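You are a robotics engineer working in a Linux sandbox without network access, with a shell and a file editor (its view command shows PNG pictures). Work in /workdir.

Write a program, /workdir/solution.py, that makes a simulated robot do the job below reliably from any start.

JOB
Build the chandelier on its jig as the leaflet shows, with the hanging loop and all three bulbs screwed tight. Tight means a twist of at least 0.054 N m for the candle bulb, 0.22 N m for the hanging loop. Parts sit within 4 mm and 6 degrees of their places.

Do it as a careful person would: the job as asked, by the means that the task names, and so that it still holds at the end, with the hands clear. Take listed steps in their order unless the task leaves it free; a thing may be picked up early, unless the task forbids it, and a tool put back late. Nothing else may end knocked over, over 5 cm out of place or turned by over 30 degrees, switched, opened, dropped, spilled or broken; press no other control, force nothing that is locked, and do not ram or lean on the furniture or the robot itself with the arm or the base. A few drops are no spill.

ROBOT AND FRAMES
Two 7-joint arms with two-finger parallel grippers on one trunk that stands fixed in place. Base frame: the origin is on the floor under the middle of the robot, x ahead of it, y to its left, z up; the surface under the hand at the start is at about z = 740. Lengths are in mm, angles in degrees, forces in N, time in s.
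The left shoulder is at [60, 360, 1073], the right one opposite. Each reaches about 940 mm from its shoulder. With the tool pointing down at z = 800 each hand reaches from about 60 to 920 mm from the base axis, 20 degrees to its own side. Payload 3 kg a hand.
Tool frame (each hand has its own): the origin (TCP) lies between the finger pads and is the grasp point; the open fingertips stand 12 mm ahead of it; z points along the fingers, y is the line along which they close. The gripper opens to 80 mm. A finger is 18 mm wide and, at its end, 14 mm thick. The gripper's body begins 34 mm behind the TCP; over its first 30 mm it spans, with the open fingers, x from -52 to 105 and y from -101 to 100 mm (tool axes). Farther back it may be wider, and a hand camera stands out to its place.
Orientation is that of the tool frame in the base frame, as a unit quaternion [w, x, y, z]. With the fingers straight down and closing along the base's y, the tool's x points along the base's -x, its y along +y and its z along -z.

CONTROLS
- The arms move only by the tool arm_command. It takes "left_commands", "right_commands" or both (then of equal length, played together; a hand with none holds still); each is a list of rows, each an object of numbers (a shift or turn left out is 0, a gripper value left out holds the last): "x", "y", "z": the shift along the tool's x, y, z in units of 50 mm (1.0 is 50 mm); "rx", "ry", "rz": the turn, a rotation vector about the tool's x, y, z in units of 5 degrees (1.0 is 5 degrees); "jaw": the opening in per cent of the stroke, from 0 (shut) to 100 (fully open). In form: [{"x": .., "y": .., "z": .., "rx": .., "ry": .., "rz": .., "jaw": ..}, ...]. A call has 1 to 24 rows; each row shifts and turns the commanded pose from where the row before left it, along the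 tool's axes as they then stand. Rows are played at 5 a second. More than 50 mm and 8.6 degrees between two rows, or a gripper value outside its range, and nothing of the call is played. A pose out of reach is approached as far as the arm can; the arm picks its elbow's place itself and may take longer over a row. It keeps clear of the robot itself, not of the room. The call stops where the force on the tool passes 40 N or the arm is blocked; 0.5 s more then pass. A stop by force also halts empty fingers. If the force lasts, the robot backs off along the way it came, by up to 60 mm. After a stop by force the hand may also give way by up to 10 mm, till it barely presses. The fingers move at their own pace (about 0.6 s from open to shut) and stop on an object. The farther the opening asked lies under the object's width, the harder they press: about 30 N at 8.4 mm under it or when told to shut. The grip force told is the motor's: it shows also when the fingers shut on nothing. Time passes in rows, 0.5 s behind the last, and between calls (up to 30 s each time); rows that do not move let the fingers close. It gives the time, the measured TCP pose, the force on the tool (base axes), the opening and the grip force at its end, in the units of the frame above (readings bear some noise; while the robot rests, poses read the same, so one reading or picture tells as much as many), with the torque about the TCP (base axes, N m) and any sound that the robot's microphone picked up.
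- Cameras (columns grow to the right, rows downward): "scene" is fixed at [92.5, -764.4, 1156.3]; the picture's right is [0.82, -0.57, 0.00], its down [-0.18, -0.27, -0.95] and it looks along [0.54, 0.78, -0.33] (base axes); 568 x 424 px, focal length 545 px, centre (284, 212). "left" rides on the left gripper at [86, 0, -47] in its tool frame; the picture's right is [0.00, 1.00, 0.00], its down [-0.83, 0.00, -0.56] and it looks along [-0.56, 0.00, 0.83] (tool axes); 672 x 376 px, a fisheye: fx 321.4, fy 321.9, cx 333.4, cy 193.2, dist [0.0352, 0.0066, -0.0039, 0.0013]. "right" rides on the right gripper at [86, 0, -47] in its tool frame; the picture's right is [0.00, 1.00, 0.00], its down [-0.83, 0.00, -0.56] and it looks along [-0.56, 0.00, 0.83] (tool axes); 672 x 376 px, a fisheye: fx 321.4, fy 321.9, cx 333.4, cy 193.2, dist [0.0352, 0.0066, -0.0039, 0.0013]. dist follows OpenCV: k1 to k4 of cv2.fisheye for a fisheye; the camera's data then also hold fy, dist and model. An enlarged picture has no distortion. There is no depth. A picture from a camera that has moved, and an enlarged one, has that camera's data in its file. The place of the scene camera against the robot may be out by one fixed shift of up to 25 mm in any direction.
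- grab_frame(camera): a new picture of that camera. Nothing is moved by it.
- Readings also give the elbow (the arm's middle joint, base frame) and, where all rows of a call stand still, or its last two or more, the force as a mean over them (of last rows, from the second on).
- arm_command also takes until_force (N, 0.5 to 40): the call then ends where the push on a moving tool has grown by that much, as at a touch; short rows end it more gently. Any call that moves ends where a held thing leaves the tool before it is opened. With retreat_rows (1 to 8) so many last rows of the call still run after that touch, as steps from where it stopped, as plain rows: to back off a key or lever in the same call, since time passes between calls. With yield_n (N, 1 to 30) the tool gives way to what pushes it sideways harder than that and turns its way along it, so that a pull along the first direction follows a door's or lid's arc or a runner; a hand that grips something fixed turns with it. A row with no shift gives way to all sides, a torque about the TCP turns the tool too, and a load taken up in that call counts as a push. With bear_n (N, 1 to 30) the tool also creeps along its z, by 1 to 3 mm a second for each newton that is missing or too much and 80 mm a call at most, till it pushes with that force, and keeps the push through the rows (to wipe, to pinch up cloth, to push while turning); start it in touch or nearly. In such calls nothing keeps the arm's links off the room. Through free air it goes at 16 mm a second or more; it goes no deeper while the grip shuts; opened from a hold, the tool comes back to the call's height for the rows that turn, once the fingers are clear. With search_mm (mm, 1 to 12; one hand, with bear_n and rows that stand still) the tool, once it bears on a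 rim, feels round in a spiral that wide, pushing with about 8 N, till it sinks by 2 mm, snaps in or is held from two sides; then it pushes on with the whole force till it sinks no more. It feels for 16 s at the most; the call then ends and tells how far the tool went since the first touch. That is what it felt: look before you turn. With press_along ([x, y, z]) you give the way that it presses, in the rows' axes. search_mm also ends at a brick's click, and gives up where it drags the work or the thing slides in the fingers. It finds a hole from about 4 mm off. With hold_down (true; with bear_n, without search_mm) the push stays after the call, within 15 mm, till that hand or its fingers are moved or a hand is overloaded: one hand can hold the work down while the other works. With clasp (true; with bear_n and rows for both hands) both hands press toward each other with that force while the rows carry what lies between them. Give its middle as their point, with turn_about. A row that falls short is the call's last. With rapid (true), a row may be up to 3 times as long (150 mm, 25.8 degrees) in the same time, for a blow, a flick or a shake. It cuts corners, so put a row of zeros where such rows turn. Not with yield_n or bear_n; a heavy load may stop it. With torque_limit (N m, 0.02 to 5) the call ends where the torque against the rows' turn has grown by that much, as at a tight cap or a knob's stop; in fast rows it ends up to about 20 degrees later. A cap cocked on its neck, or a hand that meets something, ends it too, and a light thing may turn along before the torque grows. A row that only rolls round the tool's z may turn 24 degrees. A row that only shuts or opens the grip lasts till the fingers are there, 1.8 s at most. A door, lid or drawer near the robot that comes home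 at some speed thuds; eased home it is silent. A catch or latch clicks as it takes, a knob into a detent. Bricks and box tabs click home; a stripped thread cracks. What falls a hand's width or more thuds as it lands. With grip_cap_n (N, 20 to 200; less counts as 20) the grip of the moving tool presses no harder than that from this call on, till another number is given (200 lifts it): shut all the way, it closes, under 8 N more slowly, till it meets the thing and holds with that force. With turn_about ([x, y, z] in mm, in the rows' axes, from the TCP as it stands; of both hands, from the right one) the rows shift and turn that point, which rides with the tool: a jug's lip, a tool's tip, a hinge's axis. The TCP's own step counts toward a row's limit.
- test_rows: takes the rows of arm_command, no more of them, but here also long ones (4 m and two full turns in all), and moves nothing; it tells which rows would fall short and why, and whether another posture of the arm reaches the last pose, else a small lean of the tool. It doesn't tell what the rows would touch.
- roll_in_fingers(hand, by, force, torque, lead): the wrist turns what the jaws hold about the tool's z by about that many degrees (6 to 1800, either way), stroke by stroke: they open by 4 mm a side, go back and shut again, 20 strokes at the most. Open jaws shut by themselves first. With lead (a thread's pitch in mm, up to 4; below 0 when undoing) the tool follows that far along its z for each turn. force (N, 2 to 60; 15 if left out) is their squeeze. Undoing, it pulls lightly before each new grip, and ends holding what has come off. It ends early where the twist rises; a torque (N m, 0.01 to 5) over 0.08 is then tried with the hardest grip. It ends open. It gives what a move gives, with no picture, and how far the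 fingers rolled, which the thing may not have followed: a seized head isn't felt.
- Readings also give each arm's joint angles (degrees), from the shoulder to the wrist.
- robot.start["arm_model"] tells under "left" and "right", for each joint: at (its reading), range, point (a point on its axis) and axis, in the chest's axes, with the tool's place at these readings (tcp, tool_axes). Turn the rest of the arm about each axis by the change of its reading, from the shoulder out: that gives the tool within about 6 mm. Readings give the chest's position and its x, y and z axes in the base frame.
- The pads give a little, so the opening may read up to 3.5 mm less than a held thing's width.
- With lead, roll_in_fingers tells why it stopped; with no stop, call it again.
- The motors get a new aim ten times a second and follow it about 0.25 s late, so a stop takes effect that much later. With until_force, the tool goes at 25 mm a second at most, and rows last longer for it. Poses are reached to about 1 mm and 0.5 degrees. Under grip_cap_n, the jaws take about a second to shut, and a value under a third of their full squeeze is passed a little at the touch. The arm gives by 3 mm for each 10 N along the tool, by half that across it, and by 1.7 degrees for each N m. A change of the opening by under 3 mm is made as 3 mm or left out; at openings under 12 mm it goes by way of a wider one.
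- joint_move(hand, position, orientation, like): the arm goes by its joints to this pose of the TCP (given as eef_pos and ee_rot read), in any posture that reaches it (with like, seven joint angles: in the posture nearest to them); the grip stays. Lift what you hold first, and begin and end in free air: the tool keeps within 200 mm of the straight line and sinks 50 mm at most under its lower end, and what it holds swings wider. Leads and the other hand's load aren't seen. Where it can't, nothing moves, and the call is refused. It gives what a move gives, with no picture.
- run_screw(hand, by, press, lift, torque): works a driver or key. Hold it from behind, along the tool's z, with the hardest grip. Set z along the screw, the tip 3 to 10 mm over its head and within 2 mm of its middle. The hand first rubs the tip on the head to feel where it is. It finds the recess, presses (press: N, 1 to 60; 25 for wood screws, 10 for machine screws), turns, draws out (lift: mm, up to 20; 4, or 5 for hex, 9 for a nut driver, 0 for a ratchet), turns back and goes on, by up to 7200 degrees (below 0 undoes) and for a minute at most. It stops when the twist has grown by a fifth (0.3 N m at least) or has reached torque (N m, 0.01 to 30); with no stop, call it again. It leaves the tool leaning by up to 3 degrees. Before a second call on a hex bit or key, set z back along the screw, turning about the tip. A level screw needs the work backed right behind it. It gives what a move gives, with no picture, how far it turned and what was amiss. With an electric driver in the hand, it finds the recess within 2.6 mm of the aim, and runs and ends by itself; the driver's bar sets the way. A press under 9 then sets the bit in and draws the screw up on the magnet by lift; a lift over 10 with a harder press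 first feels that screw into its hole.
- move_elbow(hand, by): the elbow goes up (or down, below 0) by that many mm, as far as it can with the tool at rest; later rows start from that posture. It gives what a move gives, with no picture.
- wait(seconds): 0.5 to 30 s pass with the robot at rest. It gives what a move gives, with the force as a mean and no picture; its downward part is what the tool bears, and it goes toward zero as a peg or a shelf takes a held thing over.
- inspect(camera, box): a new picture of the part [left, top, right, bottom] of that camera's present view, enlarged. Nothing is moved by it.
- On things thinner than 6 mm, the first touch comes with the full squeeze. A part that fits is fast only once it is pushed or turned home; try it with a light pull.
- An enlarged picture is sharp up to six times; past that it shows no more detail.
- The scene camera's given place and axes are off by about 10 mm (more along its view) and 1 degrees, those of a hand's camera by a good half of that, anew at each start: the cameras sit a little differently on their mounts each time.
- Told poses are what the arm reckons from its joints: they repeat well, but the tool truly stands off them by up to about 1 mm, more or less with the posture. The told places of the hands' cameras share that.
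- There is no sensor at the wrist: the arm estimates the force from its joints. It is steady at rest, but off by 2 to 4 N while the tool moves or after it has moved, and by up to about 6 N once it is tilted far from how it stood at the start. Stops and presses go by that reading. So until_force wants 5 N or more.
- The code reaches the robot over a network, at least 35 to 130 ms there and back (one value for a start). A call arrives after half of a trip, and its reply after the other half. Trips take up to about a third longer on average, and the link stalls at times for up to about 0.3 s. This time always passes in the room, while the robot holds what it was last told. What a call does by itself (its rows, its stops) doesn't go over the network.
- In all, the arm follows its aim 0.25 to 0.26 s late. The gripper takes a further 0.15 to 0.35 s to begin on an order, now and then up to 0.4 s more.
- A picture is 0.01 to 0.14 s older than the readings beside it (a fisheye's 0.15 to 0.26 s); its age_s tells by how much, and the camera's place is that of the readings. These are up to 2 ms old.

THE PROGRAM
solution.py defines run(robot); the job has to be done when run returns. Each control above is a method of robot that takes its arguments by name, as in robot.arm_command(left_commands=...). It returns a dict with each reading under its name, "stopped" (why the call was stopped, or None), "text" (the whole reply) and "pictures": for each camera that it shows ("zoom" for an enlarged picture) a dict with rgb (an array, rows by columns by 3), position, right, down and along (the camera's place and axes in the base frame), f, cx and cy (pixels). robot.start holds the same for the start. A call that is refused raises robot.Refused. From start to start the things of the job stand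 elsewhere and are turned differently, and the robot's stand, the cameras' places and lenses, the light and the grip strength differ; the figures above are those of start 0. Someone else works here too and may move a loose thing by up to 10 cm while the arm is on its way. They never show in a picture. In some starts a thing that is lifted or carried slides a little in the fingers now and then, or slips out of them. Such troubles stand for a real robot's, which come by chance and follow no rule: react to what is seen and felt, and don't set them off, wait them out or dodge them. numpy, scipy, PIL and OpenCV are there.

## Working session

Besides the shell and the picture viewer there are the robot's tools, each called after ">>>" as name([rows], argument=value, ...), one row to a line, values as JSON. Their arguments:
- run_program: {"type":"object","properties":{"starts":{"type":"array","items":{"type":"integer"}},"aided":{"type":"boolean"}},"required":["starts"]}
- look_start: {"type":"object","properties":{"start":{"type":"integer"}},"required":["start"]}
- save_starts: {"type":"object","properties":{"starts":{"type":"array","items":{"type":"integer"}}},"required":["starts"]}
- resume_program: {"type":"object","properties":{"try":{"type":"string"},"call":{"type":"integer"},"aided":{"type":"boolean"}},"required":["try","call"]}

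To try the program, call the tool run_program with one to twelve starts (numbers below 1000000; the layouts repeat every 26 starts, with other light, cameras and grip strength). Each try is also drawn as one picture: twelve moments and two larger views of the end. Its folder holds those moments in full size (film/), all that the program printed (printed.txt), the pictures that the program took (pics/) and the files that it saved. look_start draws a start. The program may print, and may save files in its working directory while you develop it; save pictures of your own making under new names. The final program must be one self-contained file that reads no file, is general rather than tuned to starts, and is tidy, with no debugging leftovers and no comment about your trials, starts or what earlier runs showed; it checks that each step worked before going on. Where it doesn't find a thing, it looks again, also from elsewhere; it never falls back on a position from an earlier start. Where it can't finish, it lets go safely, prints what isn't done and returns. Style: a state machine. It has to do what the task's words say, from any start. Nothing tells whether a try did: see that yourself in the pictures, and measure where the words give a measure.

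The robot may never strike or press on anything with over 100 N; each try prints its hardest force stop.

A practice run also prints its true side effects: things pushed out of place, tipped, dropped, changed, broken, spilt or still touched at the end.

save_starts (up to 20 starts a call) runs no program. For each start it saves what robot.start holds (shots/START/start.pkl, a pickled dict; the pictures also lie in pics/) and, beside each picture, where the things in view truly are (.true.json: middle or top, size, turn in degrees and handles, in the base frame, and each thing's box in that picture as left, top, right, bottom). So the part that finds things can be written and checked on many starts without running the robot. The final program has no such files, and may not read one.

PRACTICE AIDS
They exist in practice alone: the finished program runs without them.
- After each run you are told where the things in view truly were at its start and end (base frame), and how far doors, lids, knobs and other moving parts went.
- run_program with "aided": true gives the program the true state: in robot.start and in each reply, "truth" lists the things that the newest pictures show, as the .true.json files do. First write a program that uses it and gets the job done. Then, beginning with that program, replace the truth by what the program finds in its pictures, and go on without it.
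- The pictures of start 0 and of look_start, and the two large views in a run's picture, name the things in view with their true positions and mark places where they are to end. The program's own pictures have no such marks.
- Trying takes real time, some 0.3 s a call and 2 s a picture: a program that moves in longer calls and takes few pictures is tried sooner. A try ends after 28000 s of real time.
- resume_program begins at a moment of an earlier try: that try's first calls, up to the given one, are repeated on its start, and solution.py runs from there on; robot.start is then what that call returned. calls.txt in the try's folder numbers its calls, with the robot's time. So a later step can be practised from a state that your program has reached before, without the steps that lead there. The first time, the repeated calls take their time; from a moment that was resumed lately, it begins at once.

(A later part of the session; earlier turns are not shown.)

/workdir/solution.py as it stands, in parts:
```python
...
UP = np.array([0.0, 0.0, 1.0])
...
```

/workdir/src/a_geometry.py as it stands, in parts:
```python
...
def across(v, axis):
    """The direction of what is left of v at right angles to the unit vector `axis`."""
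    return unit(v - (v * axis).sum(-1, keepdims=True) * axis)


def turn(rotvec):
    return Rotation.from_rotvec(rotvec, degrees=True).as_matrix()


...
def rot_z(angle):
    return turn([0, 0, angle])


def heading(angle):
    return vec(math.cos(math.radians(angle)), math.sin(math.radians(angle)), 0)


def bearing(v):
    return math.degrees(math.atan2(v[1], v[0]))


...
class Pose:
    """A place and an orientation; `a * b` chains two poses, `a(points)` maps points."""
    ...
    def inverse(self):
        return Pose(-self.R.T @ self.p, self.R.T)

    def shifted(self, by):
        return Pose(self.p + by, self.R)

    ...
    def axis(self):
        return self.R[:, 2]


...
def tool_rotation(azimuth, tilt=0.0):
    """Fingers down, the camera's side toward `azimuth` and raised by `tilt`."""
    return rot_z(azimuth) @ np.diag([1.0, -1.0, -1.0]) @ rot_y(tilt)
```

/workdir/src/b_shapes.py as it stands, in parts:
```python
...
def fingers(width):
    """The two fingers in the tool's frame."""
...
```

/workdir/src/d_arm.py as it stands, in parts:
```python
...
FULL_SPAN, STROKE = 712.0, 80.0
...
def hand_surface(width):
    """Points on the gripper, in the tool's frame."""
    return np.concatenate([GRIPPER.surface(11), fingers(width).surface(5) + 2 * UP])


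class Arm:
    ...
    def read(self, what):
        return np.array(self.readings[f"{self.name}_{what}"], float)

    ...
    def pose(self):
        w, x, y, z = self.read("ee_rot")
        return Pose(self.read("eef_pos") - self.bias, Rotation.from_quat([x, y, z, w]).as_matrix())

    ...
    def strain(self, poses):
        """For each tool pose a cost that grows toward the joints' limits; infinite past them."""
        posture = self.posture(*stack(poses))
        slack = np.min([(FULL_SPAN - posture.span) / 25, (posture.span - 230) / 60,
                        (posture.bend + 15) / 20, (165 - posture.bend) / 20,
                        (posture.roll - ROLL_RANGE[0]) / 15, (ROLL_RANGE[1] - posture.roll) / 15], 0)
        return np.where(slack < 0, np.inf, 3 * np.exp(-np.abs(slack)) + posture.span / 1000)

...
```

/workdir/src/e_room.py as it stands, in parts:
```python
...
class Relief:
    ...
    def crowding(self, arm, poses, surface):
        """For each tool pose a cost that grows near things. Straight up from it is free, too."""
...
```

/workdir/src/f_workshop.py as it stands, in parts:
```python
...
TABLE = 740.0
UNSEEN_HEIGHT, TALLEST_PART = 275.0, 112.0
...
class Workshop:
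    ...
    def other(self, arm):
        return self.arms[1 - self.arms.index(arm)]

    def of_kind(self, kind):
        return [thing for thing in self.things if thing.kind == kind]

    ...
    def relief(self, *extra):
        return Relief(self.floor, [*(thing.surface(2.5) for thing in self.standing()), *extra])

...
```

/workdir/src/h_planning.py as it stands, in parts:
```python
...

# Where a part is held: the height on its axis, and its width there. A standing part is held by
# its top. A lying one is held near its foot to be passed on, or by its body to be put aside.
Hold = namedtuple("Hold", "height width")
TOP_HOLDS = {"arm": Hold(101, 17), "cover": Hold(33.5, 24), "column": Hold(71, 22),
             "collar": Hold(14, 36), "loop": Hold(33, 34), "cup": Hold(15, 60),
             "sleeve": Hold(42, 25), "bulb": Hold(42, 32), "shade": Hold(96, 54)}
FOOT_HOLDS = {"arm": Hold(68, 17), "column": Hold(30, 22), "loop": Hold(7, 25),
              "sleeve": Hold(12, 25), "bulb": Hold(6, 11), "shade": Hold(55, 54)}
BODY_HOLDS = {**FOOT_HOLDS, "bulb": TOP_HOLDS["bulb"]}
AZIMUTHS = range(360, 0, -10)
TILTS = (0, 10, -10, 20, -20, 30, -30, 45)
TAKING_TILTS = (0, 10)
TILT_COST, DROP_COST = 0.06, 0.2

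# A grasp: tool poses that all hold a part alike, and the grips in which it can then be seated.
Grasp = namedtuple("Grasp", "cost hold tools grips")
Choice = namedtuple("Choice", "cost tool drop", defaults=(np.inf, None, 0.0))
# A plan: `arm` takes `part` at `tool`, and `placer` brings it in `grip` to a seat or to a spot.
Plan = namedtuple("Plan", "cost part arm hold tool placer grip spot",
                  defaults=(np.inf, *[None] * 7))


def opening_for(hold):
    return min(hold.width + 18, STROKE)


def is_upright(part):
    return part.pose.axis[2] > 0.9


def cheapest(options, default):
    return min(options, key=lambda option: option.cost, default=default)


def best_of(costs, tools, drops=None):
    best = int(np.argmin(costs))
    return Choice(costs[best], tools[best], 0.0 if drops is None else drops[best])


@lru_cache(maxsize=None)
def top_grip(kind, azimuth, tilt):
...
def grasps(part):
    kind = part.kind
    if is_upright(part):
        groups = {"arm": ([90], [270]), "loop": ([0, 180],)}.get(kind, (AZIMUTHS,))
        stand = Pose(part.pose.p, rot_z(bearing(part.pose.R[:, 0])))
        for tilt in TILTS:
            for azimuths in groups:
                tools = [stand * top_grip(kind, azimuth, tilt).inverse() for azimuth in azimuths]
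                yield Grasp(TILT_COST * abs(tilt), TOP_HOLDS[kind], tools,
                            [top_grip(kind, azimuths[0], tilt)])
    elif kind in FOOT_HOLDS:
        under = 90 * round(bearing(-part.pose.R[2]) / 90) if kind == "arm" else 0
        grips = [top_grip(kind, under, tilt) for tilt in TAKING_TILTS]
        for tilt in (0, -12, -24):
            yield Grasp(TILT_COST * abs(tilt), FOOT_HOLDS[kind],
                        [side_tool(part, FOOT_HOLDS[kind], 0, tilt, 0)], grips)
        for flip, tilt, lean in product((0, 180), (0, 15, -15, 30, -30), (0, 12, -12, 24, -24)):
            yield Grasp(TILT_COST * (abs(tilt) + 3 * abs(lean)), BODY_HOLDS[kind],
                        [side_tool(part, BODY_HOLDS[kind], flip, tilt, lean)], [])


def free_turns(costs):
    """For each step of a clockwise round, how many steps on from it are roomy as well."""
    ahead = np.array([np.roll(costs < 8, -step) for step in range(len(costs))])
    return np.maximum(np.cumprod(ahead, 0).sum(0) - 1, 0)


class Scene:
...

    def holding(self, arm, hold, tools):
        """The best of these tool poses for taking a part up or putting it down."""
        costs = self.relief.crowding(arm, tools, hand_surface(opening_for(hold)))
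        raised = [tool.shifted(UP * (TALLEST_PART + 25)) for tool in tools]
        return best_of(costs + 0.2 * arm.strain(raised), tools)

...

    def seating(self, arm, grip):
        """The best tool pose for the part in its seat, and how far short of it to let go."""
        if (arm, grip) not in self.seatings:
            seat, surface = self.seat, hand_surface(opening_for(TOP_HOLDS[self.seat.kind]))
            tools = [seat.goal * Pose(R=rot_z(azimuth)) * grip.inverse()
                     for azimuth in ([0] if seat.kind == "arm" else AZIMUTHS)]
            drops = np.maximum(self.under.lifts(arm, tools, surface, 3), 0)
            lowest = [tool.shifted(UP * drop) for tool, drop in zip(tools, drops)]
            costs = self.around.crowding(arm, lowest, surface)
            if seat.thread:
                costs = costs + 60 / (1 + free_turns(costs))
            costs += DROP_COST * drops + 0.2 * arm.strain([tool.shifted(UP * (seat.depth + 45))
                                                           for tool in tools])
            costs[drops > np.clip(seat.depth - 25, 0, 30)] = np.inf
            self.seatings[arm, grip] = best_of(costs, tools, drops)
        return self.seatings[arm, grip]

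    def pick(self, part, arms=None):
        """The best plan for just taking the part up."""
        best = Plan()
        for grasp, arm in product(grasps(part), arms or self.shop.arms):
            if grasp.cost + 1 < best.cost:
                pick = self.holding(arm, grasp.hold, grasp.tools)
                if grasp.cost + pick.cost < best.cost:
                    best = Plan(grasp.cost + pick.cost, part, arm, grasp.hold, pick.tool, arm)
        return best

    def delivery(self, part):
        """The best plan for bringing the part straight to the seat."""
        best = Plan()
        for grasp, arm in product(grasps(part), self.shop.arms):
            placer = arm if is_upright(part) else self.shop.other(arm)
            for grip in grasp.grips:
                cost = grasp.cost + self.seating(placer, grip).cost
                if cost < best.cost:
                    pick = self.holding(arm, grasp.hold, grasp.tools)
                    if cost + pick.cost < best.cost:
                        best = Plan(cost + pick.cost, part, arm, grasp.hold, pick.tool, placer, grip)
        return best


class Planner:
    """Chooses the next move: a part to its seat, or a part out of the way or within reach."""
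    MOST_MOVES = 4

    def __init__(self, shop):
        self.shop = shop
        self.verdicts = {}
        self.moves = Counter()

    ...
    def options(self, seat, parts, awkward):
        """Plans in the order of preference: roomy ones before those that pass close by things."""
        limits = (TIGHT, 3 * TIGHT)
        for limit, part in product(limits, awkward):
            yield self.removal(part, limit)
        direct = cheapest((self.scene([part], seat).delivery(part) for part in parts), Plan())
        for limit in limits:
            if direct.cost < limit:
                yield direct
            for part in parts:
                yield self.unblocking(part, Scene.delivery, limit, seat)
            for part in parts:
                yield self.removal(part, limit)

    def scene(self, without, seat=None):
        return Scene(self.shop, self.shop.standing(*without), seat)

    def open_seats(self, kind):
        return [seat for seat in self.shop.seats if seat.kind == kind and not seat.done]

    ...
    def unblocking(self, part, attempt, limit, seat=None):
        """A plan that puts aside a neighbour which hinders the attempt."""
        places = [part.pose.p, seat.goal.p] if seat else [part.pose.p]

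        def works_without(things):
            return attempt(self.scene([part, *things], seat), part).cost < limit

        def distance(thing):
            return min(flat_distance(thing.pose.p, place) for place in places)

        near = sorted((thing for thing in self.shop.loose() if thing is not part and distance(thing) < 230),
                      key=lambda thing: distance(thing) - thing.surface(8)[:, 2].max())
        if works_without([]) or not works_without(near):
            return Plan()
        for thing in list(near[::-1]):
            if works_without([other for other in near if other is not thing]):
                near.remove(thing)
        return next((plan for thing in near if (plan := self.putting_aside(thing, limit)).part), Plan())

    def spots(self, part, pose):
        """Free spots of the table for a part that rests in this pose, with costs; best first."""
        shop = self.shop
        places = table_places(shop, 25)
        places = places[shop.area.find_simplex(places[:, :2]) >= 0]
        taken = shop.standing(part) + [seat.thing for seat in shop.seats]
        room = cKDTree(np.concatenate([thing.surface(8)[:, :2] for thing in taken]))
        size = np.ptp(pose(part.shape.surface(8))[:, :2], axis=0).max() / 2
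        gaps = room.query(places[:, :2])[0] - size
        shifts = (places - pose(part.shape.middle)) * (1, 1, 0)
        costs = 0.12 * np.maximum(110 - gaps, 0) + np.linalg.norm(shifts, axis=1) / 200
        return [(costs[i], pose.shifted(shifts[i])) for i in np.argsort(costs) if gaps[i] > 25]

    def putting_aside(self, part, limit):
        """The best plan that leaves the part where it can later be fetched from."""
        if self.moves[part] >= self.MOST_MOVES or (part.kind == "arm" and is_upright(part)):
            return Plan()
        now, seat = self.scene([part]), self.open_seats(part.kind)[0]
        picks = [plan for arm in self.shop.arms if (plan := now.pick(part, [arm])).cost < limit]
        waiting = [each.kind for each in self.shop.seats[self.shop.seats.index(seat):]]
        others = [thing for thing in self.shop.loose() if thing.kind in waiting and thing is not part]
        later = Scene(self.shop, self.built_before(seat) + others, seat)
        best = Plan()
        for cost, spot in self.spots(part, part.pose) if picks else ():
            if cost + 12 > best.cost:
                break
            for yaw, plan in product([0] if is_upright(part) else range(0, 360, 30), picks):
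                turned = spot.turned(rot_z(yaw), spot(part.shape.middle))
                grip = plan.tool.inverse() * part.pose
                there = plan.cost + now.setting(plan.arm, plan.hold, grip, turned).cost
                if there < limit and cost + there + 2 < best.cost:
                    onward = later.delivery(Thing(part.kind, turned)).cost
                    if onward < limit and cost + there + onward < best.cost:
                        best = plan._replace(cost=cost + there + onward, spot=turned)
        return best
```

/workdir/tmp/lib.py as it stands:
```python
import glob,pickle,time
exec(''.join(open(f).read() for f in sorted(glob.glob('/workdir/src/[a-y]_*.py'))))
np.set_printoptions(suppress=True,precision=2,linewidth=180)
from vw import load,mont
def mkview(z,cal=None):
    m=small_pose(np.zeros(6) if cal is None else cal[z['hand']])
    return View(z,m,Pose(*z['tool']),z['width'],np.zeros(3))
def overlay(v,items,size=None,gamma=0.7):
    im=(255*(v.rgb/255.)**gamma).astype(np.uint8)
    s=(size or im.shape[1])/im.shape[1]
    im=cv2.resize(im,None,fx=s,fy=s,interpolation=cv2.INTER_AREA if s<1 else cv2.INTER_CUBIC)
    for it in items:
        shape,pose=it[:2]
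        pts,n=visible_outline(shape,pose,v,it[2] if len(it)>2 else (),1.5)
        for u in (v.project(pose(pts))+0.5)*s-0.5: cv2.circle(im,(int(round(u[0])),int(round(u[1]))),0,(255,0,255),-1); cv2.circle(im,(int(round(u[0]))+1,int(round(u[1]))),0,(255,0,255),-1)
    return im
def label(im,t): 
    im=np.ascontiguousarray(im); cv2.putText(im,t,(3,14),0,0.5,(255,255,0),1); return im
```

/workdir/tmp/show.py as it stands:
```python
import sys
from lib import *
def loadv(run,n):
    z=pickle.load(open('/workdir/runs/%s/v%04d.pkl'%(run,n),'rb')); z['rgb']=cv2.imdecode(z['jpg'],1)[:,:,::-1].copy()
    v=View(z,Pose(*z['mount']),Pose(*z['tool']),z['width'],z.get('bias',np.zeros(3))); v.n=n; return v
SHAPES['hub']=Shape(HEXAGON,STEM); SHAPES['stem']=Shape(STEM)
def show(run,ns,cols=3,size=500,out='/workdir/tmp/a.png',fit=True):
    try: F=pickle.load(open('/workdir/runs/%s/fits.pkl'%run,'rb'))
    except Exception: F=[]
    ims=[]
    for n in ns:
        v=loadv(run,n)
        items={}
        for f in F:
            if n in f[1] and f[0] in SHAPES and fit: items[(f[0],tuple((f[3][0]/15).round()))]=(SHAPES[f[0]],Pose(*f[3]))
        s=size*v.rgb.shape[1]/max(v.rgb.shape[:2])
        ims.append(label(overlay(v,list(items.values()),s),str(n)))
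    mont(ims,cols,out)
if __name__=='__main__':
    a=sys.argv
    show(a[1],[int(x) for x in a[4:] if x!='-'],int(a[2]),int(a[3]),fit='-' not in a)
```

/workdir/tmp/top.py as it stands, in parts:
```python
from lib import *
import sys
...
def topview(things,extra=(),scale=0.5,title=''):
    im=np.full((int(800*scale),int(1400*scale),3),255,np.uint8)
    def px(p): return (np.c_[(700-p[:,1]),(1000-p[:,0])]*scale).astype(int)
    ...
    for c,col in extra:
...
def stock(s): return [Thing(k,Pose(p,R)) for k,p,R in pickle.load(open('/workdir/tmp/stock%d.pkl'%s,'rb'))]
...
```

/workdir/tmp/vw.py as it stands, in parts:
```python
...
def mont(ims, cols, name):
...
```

```bash
cd /workdir; python3 - <<'E'
p='src/h_planning.py'; s=open(p).read()
s=s.replace("TILT_COST, DROP_COST = 0.06, 0.2","DROP_COST = 0.2")
s=s.replace("TILT_COST * abs(tilt)","tilt_cost(tilt)").replace("TILT_COST * (abs(tilt) + 3 * abs(lean))","tilt_cost(tilt) + 3 * tilt_cost(lean)")
s=s.replace('''def is_upright''','''def tilt_cost(tilt):
    return 0.07 * abs(tilt) + 0.002 * tilt ** 2


def is_upright''')
open(p,'w').write(s)
E
cd tmp; python3 t10.py 022 4 2 | tail -5; (python3 p1.py 1 2 3 4 5 7 8 9 > o1.txt &  python3 p1.py 10 11 12 13 15 16 20 21 22 > o2.txt; wait); cat o1.txt o2.txt
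```

```text
leaflet 22 arm 12 strip 8 cover 2 cup 2 collar 1 column 2 loop 12 bulb 8 sleeve 2 shade 2 
 4 missing [] maxerr 3.1 74s 311 MB
leaflet 22 arm 11 strip 8 cover 2 cup 2 collar 1 column 2 loop 11 bulb 7 sleeve 2 shade 2 
 2 missing [] maxerr 1.3 69s 329 MB
1 OK 12s worst 2 (bulbL0:20) (bulbR15:24) armL10:3 armL:2 armL:2 covR45:13 colL:4 colR:2 looR:4 cupR10:4 cupL:3 cupR:4 sleL:2 sleL:2 sleL10:3 bulL:5 bulR:7 (shadeR0:7) bulR:8 shaR:1 shaR:1 shaR:1
2 FAIL no hand can bring a arm to its place [(array([569.68, 160.45, 748.08]), -14.227124099064556), (array([569.41, 229.79, 748.28]), -20.81251880742538), (array([569.31, 300.2 , 748.34]), 70.12208763330842)] [684.5  -49.68 763.  ] 
3 FAIL no hand can bring a bulb to its place [(array([769.52,  83.47, 760.82]), -75.55560447406002)] [597.36 159.51 867.  ] (coverR0:22) (sleeveL0:12) armL:4 armL:2 armL:3 covR45:12 colR10:4 colR:2 looR12:7 cupL20:7 cupR:3 cupL:4 sleL:4 sleL:1 sleL10:3 bulR:7 (shadeR20:12) bulR:7
4 OK 24s worst 3 (loopR12:20) (sleeveL0:11) (sleeveR10:16) armL:2 armL:2 armL:2 covR45:12 colR10:4 colR:2 (sleeveR0:10) (sleeveR0:10) (sleeveR0:10) (loopL12:14) looL:4 cupL10:4 cupL:3 cupL20:5 sleL:2 sleR:2 sleL20:5 bulR:5 bulR12:14 (bulbR12:13) bulR:6 shaL:2 shaR:1 shaR:2
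5 OK 15s worst 3 (coverR0:23) armL10:6 armL:2 armL:2 covR45:12 colL:3 colR10:7 looL:3 cupL20:10 cupR:3 cupL:4 sleL10:5 sleL10:3 sleL30:7 bulR:11 bulR:7 (shadeR0:8) (bulbR15:15) bulL:6 shaR10:4 shaR:1 shaR10:3
7 OK 15s worst 2 (cupR20:19) (columnL0:12) armL10:3 armL:2 armL:2 covL45:12 colL:3 colR10:4 (loopR12:18) looR:4 cupR10:4 cupR:4 cupL10:4 sleL:2 sleL10:4 sleR20:4 bulR:4 bulR:6 bulR:7 shaR:1 shaR:1 shaR30:6
8 OK 17s worst 2 (cupL0:9) (cupL10:22) (bulbR28:30) armL:2 armL:2 armL:2 covR45:12 colL:3 colR:2 looR:4 cupL10:4 cupL:3 cupL:3 sleL:2 sleL:2 sleL45:10 bulR:5 (shadeR0:11) bulR:6 (bulbR30:17) bulL:6 shaL:1 shaR:1 shaR:2
9 OK 27s worst 5 (loopL19:27) (bulbL0:28) (bulbR0:15) armL:2 armL:2 armL:2 covR45:12 colL:3 colR10:3 looL:5 cupL10:4 cupL:3 (shadeL0:5) (sleeveL0:6) cupR20:10 sleL:2 sleR:2 sleL30:7 bulR:4 bulL12:7 (bulbR24:19) bulR:6 shaL:1 shaR:2 shaR:1
10 FAIL no hand can bring a loop to its place [(array([802.89,  58.68, 755.22]), 122.1721569436084)] [710.   99.8 948.5] (shadeL45:29) (shadeL10:16) (shadeL10:16) (shadeL10:16) (cupL0:65) armL20:7 armL:2 armL:3 covL45:12 colR20:8 colR10:3
11 OK 16s worst 2 (cupR10:15) (sleeveR0:10) armL:3 armR:2 armL:2 covR45:12 colL10:4 colR:1 (shadeR0:11) looR24:7 cupR10:4 cupR:3 cupL:4 sleR:2 sleL:1 sleL10:7 bulR:4 bulR:6 bulL12:9 shaR:1 shaR:1 shaR10:3
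12 OK 25s worst 6 (bulbR12:23) (sleeveR10:12) armL:3 armL:2 armL:2 covL45:12 colR:3 colR:2 (loopR0:14) looR:3 cupR10:4 cupL10:4 cupL:5 sleR:2 sleL:2 sleL:1 bulR:6 (bulbR0:11) bulL:7 (bulbR28:26) bulL:7 shaR:1 shaR10:3 shaR20:5
13 OK 19s worst 5 (bulbR24:22) armL:2 armL:2 armL:2 covR45:12 colR10:4 colR:2 looR24:8 cupR10:4 cupL:4 cupL20:5 sleR:2 sleL:2 sleL:2 bulR:4 bulR:7 (bulbR24:19) bulR:6 shaR:1 shaR:1 shaR:1
15 OK 21s worst 4 (cupL10:22) (bulbR0:18) (sleeveR20:22) armL30:8 armL:2 armL:2 covR45:12 colR10:4 colR:2 (sleeveR0:7) looL:3 cupR20:7 cupL:4 cupL:4 sleR:4 sleL:2 sleL10:3 bulL:7 bulR:7 (bulbR28:19) bulL:6 shaR10:3 shaR10:3 shaR30:7
16 OK 20s worst 3 (cupR20:26) (bulbR12:22) (sleeveR0:15) (shadeR10:13) (shadeR45:30) armL30:8 armL:2 armL:2 covR45:13 colR:3 colR:3 (loopR28:30) looR:4 cupR20:9 cupL:3 cupR20:6 sleR:4 sleR:2 sleL30:6 bulL:7 bulR:8 (bulbR15:14) bulR:6 shaR10:3 shaR:1 shaR:2
20 OK 16s worst 2 (bulbR0:14) (sleeveR0:9) armL:2 armL:2 armL:2 covR45:12 colR20:6 colR:2 looR:4 cupR10:4 cupL:3 cupL:5 sleR:2 sleR:1 sleL:2 bulR:7 (bulbR0:11) bulL:6 (bulbR0:12) bulR:7 shaL:1 shaR:1 shaR:1
21 OK 15s worst 2 (loopR12:13) armR10:3 armL:2 armL:2 covL45:12 colR:3 colR10:3 looR:3 cupR20:4 cupL20:5 cupL:8 sleL:2 sleL20:4 sleL30:7 bulR:4 bulR24:13 (shadeR0:3) bulR:6 shaR:1 shaL:1 shaR10:3
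22 OK 20s worst 5 (cupR0:15) (bulbR0:14) (shadeR10:14) armL:2 armL:2 armL:2 (shadeR0:8) covR45:15 colR:3 colL:2 looL:4 cupL10:4 cupR:3 cupL:3 sleL:2 sleL:3 sleR20:5 bulR:4 bulR:6 (shadeR0:5) bulR:7 shaL:1 shaR:1 shaL10:3
```

```bash
cd /workdir/tmp; python3 - <<'E'
from top import *
print([(t.kind,t.pose.p,bearing(t.pose.R[:,0])) for t in stock(2) if t.kind in('arm','hub','rack','leaflet')])
mont([topview(stock(s),title=str(s),scale=0.55) for s in (2,3,10,4)],2,'a.png')
E
```

```text
[('hub', array([560.5, -49.9, 740. ]), 0.1), ('leaflet', array([727.96, 133.41, 740.55]), -9.893740323017107), ('arm', array([569.68, 160.45, 748.08]), -179.98957701022903), ('arm', array([569.41, 229.79, 748.28]), -179.8623425167635), ('arm', array([569.31, 300.2 , 748.34]), 179.6951312938511), ('rack', array([569.47, 230.15, 740.  ]), 179.94773740830183)]
```

View /workdir/tmp/a.png

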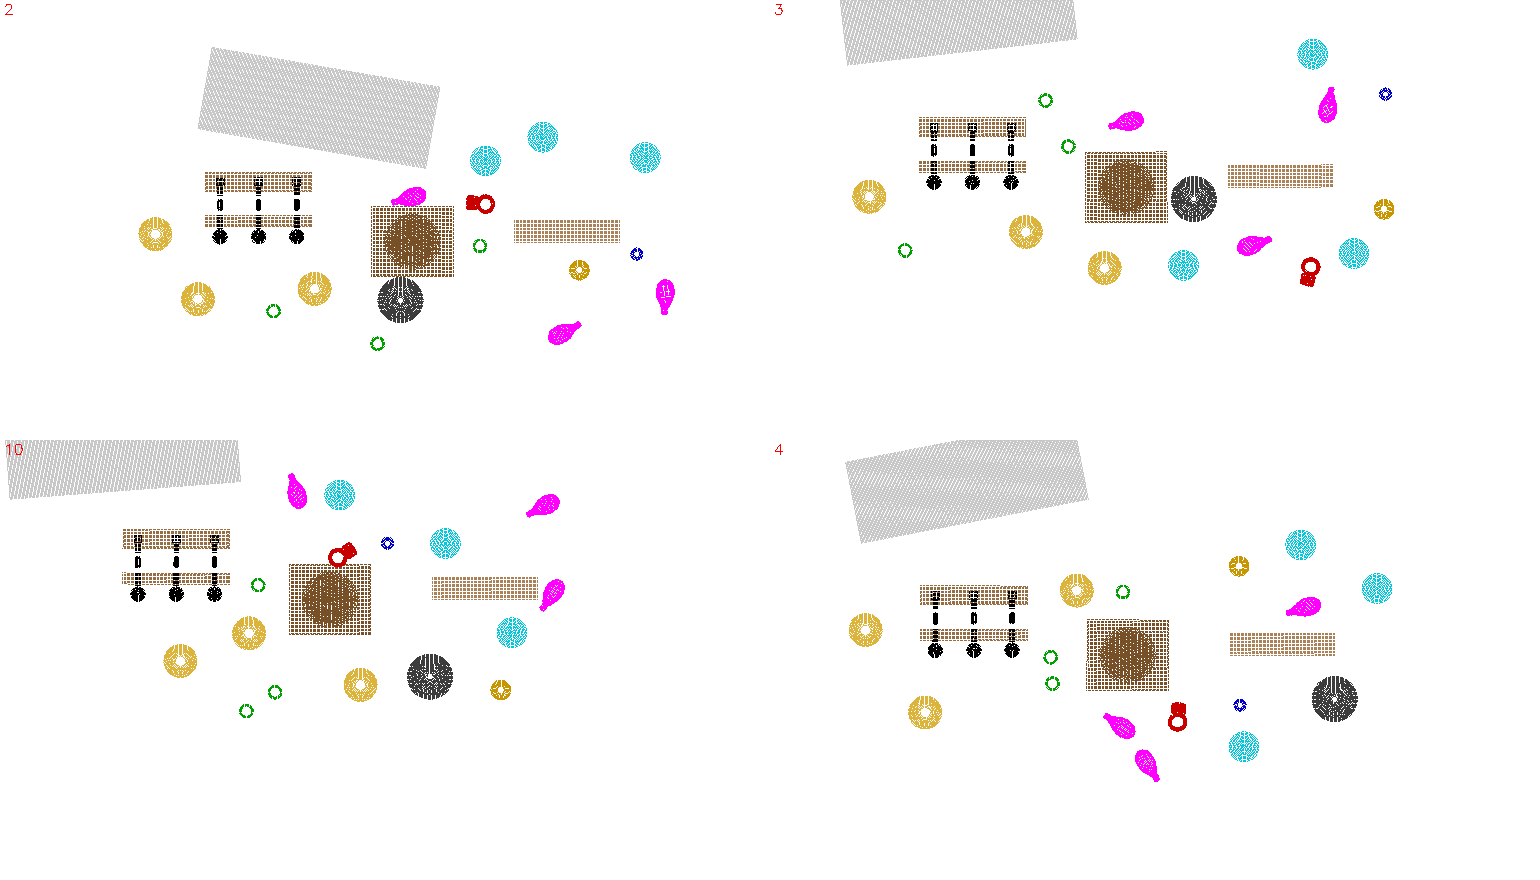

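```bash
cd /workdir; python3 - <<'E'
p='src/h_planning.py'; s=open(p).read()
a=s.index("# Where a part is held"); b=s.index("def free_turns")
s=s[:a]+'''# Where a part is held: the height on its axis, and its width there. A standing part is held by
# its top. A lying one is held near its foot to be passed on. To be put aside it may also be held
# askew, by so many degrees.
Hold = namedtuple("Hold", "height width")
TOP_HOLDS = {"arm": Hold(101, 17), "cover": Hold(33.5, 24), "column": Hold(71, 22),
             "collar": Hold(14, 36), "loop": Hold(33, 34), "cup": Hold(15, 60),
             "sleeve": Hold(42, 25), "bulb": Hold(42, 32), "shade": Hold(96, 54)}
FOOT_HOLDS = {"arm": Hold(68, 17), "column": Hold(30, 22), "loop": Hold(7, 25),
              "sleeve": Hold(12, 25), "bulb": Hold(6, 11), "shade": Hold(55, 54)}
ASIDE_HOLDS = {"bulb": {Hold(42, 32): (0,), Hold(41, 35): (20, -20, 40, -40), Hold(32, 64): (90,)},
               "loop": {Hold(7, 25): (0,), Hold(33, 34): (0, 15, -15, 30, -30), Hold(25, 50): (90,)}}
AZIMUTHS = range(360, 0, -10)
TILTS = (0, 10, -10, 20, -20, 30, -30, 45)
DEEPEST_CONTACT = 7.0

# A grasp: tool poses for one hold with their costs, and the grips in which it leads to the seat.
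Grasp = namedtuple("Grasp", "hold tools costs grips")
Choice = namedtuple("Choice", "cost tool drop", defaults=(np.inf, None, 0.0))
# A plan: `arm` takes `part` at `tool`, and `placer` brings it in `grip` to a seat or to a spot.
Plan = namedtuple("Plan", "cost part arm hold tool placer grip spot",
                  defaults=(np.inf, *[None] * 7))


def opening_for(hold):
    return min(hold.width + 18, STROKE)


def tilt_cost(tilt):
    return 0.07 * abs(tilt) + 0.002 * tilt ** 2


def is_upright(pose):
    return pose.axis[2] > 0.9


def best_of(costs, tools, drops=None):
    best = int(np.argmin(costs))
    return Choice(costs[best], tools[best], 0.0 if drops is None else drops[best])


def lowest_fingertip(rotation, width):
    corners = np.array(list(product((-9.5, 9.5), (-width / 2 - 14, width / 2 + 14), [12])))
    return (corners @ rotation[2]).min()


@lru_cache(maxsize=None)
def top_grip(kind, azimuth, tilt):
    """The pose, in the tool's frame, of a part that is held by its top."""
    rotation = tool_rotation(azimuth, tilt)
    height = max(TOP_HOLDS[kind].height, 2.5 - lowest_fingertip(rotation, 0))
    return Pose(UP * height, rotation).inverse()


def rising_way(tool):
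    """The most upward direction that stays midway between the fingers."""
    return across(UP, tool.R[:, 1])


def top_grasps(part):
    kind, stand = part.kind, Pose(part.pose.p, rot_z(bearing(part.pose.R[:, 0])))
    groups = [(AZIMUTHS, 0)] if kind != "loop" else [((0, 180), 0)]
    if kind == "arm":
        groups = [([side + skew], abs(skew) / 8) for side in (90, 270) for skew in (0, 30, -30, 60, -60)]
    for tilt, (azimuths, cost) in product(TILTS, groups):
        tools = [stand * top_grip(kind, azimuth, tilt).inverse() for azimuth in azimuths]
        yield Grasp(TOP_HOLDS[kind], tools, np.full(len(tools), cost + tilt_cost(tilt)),
                    [top_grip(kind, azimuths[0], tilt)])


def side_grasp(part, hold, skews, flips, tilts, grips):
    """Tool poses round a lying part, each as deep as the table allows or a little higher."""
    centre, tools, costs = part.pose(UP * hold.height), [], []
    for skew, flip, tilt, lean in product(skews, flips, tilts, (0, 12, -12, 24, -24)):
        azimuth = bearing(-part.pose.axis) + skew + flip
        tool = Pose(centre, turn(lean * heading(azimuth)) @ tool_rotation(azimuth, tilt))
        way = rising_way(tool)
        least = (TABLE + 2 - centre[2] - lowest_fingertip(tool.R, opening_for(hold))) / way[2]
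        for rise in np.arange(max(least, 0), DEEPEST_CONTACT, 3):
            tools.append(tool.shifted(way * rise))
            costs.append(tilt_cost(tilt) + 2 * tilt_cost(lean) + min(abs(skew) / 6, 6) + 0.1 * rise ** 2)
    return Grasp(hold, tools, np.array(costs), grips)


def grasps(part):
    kind = part.kind
    if is_upright(part.pose):
        return list(top_grasps(part))
    if kind not in FOOT_HOLDS:
        return []
    under = 90 * round(bearing(-part.pose.R[2]) / 90) if kind == "arm" else 0
    taken = [top_grip(kind, under, tilt) for tilt in (0, 10)]
    found = [side_grasp(part, FOOT_HOLDS[kind], [0], [0], (0, -12, -24), taken)]
    found += [side_grasp(part, hold, skews, (0, 180), (0, 15, -15, 30, -30), [])
              for hold, skews in ASIDE_HOLDS.get(kind, {FOOT_HOLDS[kind]: (0,)}).items()]
    return [grasp for grasp in found if grasp.tools]


'''+s[b:]
a=s.index("    def holding(self"); b=s.index("    def seating(self")
s=s[:a]+'''    def holding(self, arm, hold, tools, costs=0.0):
        """The best of these tool poses for taking a part up or putting it down."""
        costs = costs + self.relief.crowding(arm, tools, hand_surface(opening_for(hold)))
        raised = [tool.shifted(UP * (TALLEST_PART + 25)) for tool in tools]
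        return best_of(costs + 0.2 * arm.strain(raised), tools)

    def setting(self, arm, hold, grip, spot):
        """The best tool pose for putting a part down at the spot."""
        turns = AZIMUTHS if is_upright(spot) and hold is not TOP_HOLDS["arm"] else [0]
        return self.holding(arm, hold, [spot * Pose(R=rot_z(yaw)) * grip.inverse() for yaw in turns])

'''+s[b:]
a=s.index("    def pick(self"); b=s.index("class Planner")
s=s[:a]+'''    def pick(self, part, arms=None):
        """The best plan for just taking the part up."""
        best = Plan()
        for grasp, arm in product(grasps(part), arms or self.shop.arms):
            if grasp.costs.min() + 1 < best.cost:
                pick = self.holding(arm, *grasp[:3])
                if pick.cost < best.cost:
                    best = Plan(pick.cost, part, arm, grasp.hold, pick.tool, arm)
        return best

    def delivery(self, part):
        """The best plan for bringing the part straight to the seat."""
        best = Plan()
        for grasp, arm in product(grasps(part), self.shop.arms):
            placer = arm if is_upright(part.pose) else self.shop.other(arm)
            for grip in grasp.grips if grasp.costs.min() + 2 < best.cost else ():
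                onward = self.seating(placer, grip).cost
                if grasp.costs.min() + onward < best.cost:
                    pick = self.holding(arm, *grasp[:3])
                    if pick.cost + onward < best.cost:
                        best = Plan(pick.cost + onward, part, arm, grasp.hold, pick.tool, placer, grip)
        return best


'''+s[b:]
s=s.replace("DROP_COST * drops","0.2 * drops")
s=s.replace('''        direct = cheapest((self.scene([part], seat).delivery(part) for part in parts), Plan())
''','''        direct = min((self.scene([part], seat).delivery(part) for part in parts),
                     key=lambda plan: plan.cost)
''')
s=s.replace("is_upright(part))","is_upright(part.pose))").replace("is_upright(part) ","is_upright(part.pose) ")
s=s.replace('''        return next((plan for thing in near if (plan := self.putting_aside(thing, limit)).part), Plan())''','''        plans = (self.putting_aside(thing, limit, places) for thing in near)
        return next((plan for plan in plans if plan.part), Plan())''')
s=s.replace("def spots(self, part, pose):","def spots(self, part, pose, avoid=()):")
s=s.replace('''        shifts = (places - pose(''','''        for place in avoid:
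            gaps = np.minimum(gaps, np.linalg.norm((places - place)[:, :2], axis=1) - size - 130)
        shifts = (places - pose(''')
s=s.replace("def putting_aside(self, part, limit):","def putting_aside(self, part, limit, avoid=()):").replace("self.spots(part, part.pose) if","self.spots(part, part.pose, avoid) if")
s=s.replace('''        now, seat = self.scene([part]), self.open_seats(part.kind)[0]
''','''        now, seats = self.scene([part]), self.open_seats(part.kind)
        seat = seats[0] if seats[0] is self.shop.next_seat() else seats[-1]
''')
open(p,'w').write(s)
p='src/f_workshop.py'; s=open(p).read()
s=s.replace('''    def of_kind(self''','''    def next_seat(self):
        return next((seat for seat in self.seats if not seat.done), None)

    def of_kind(self''')
open(p,'w').write(s)
E
cd tmp; (python3 p1.py 1 2 3 4 5 7 8 9 > o1.txt &  python3 p1.py 10 11 12 13 15 16 20 21 22 > o2.txt; wait); cat o1.txt o2.txt
```

```text
1 OK 7s worst 2 (bulbL0:21) (bulbR15:26) armL10:3 armL:2 armL:2 covR45:13 colL:4 colR:2 looR:4 cupR10:4 cupL:3 cupR:4 sleL:2 sleL:2 sleL10:3 bulL:5 bulR:7 bulR12:13 shaR:1 shaR:1 shaR:2
2 OK 11s worst 4 (bulbL12:34) armR10:8 armL:2 armL:2 covR45:17 colR:3 colR:2 (shadeR0:10) (loopR12:21) looR:4 cupR10:5 cupL:3 cupL:4 sleR:2 sleL:2 sleR30:7 bulR:5 bulR:7 bulL24:14 shaR:1 shaR:1 shaL:1
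3 OK 7s worst 1 (coverR0:22) (bulbL0:28) armL:4 armL:2 armL:3 covR45:12 colR10:4 colR:2 looR12:7 cupL20:7 cupR:3 cupL:4 sleL:4 sleL10:3 sleL10:3 bulR:7 bulL:6 (shadeR20:10) bulR:8 shaL10:3 shaR:1 shaL10:4
4 OK 12s worst 5 (loopL0:23) (sleeveL0:10) (sleeveR10:15) armL:2 armL:2 armL:2 covR45:12 colR10:4 colR:2 looL:4 cupL10:4 cupL:3 cupL20:5 sleL:2 sleR10:4 sleL20:5 bulR:5 bulR12:14 (bulbR12:15) bulR:6 shaL:2 shaR:1 shaR:2
5 OK 12s worst 2 (coverR0:23) armL10:6 armL:2 armL:2 covR45:12 colL:3 colR10:7 looL:3 cupL20:10 cupR:3 cupL:4 sleL10:5 sleL10:3 sleL30:7 bulR:11 bulR:7 (shadeR0:6) (bulbR15:15) bulL:6 shaR10:4 shaR:1 shaR10:3
7 OK 12s worst 2 (cupR20:18) (columnL0:12) armL10:3 armL:2 armL:2 covL45:12 colL:3 colR10:4 (loopR12:21) looR:4 cupR10:4 cupR:4 cupL10:4 sleL:2 sleL10:4 sleR20:4 bulR:4 bulR:6 bulR:7 shaR:1 shaR:1 shaR30:6
8 OK 15s worst 3 (cupL0:8) (cupL10:21) (bulbR0:27) armL:2 armL:2 armL:2 covR45:12 colL:3 colR:1 looR:4 cupL10:4 cupL:3 cupL:3 sleL:2 sleL:2 sleL45:10 bulR:5 (shadeR0:9) bulR:6 (bulbR0:17) bulR:7 shaL:1 shaR:1 shaR:2
9 FAIL no hand can bring a loop to its place [(array([686.56,  50.38, 755.39]), 35.498659468066805)] [608.8 100.4 948.5] (bulbL0:22) (bulbR0:16) armL:2 armL:2 armL:2 covR45:12 colL:3 colR10:3
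10 FAIL no hand can bring a loop to its place [(array([802.89,  58.68, 755.22]), 122.1721569436084)] [710.   99.8 948.5] (cupL0:21) (shadeL45:28) armL20:7 armL:2 armL:3 covL45:12 colR20:8 colR10:3
11 OK 5s worst 1 (cupR10:15) (sleeveR0:10) armL:3 armR:2 armL:2 covR45:12 colL10:4 colR:1 looR12:12 cupR10:4 cupR:3 cupL:4 sleR:2 sleL:1 sleL10:7 bulR:4 bulL12:8 bulR12:9 shaR:1 shaR:1 shaR10:3
12 OK 8s worst 2 (bulbR0:20) (sleeveR10:11) armL:3 armL:2 armL:2 covL45:12 colR:3 colR:2 (loopR0:14) looR:3 cupR10:4 cupL10:4 cupL:5 sleR:2 sleL:2 sleL:1 bulR:4 bulR12:18 (bulbR0:10) bulL:7 shaR:1 shaR10:3 shaR20:5
13 OK 26s worst 10 armL:2 armL:2 armL:2 covR45:12 colR10:4 colR:2 looR24:8 cupR10:4 cupL10:4 cupL20:5 sleR:2 sleL:2 sleL:2 bulR:4 (bulbL30:24) bulL:6 (bulbR12:24) bulR:6 shaR:1 shaR:1 shaR:1
15 OK 23s worst 11 (cupL10:18) (bulbR0:17) (sleeveR20:20) armL30:8 armL:2 armL:2 covR45:12 colR10:4 colR:2 looL12:10 cupR20:7 cupL:4 cupL:4 sleR:5 sleL:2 sleL10:3 bulL:7 bulR:7 (bulbR15:18) bulL:6 shaR10:3 shaR10:3 shaR30:7
16 OK 19s worst 3 (cupR20:23) (bulbL12:20) (sleeveL0:14) (shadeR10:12) (shadeR45:27) armL30:8 armL:2 armL:2 covR45:13 colR:3 colR:3 (loopR15:28) looR:4 cupR20:9 cupL:3 cupR10:7 sleR:4 sleL10:3 sleL30:6 bulL:7 bulR17:16 (shadeR0:5) (bulbR15:14) bulR:6 shaR10:3 shaR:1 shaR:2
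20 OK 13s worst 3 (bulbR0:15) (sleeveR0:8) armL:2 armL:2 armL:2 covR45:12 colR20:6 colR:2 looR:4 cupR10:4 cupL:3 cupL:5 sleR:2 sleR:1 sleL:2 bulR:5 (shadeR0:9) bulR12:9 (bulbR0:11) bulL:6 shaL:1 shaR:1 shaR10:3
21 OK 11s worst 2 (loopR12:13) armR10:3 armL:2 armL:2 covL45:12 colR:3 colR10:3 looR:3 cupR10:4 cupL20:5 cupL:8 sleL:2 sleL20:4 sleL30:7 bulR:4 bulR24:13 (shadeR0:8) bulR:6 shaR:1 shaL:1 shaR10:3
22 OK 16s worst 4 (cupR0:12) (bulbR0:16) (shadeR10:14) armL:2 armL:2 armL:2 (shadeL20:17) covR45:13 colR:3 colL:2 looL:4 cupL10:4 cupR:3 cupL:3 sleL:2 sleR20:5 sleL20:9 bulR:4 bulR:6 (shadeR0:6) bulR:7 shaR10:3 shaL10:3 shaL10:3
```

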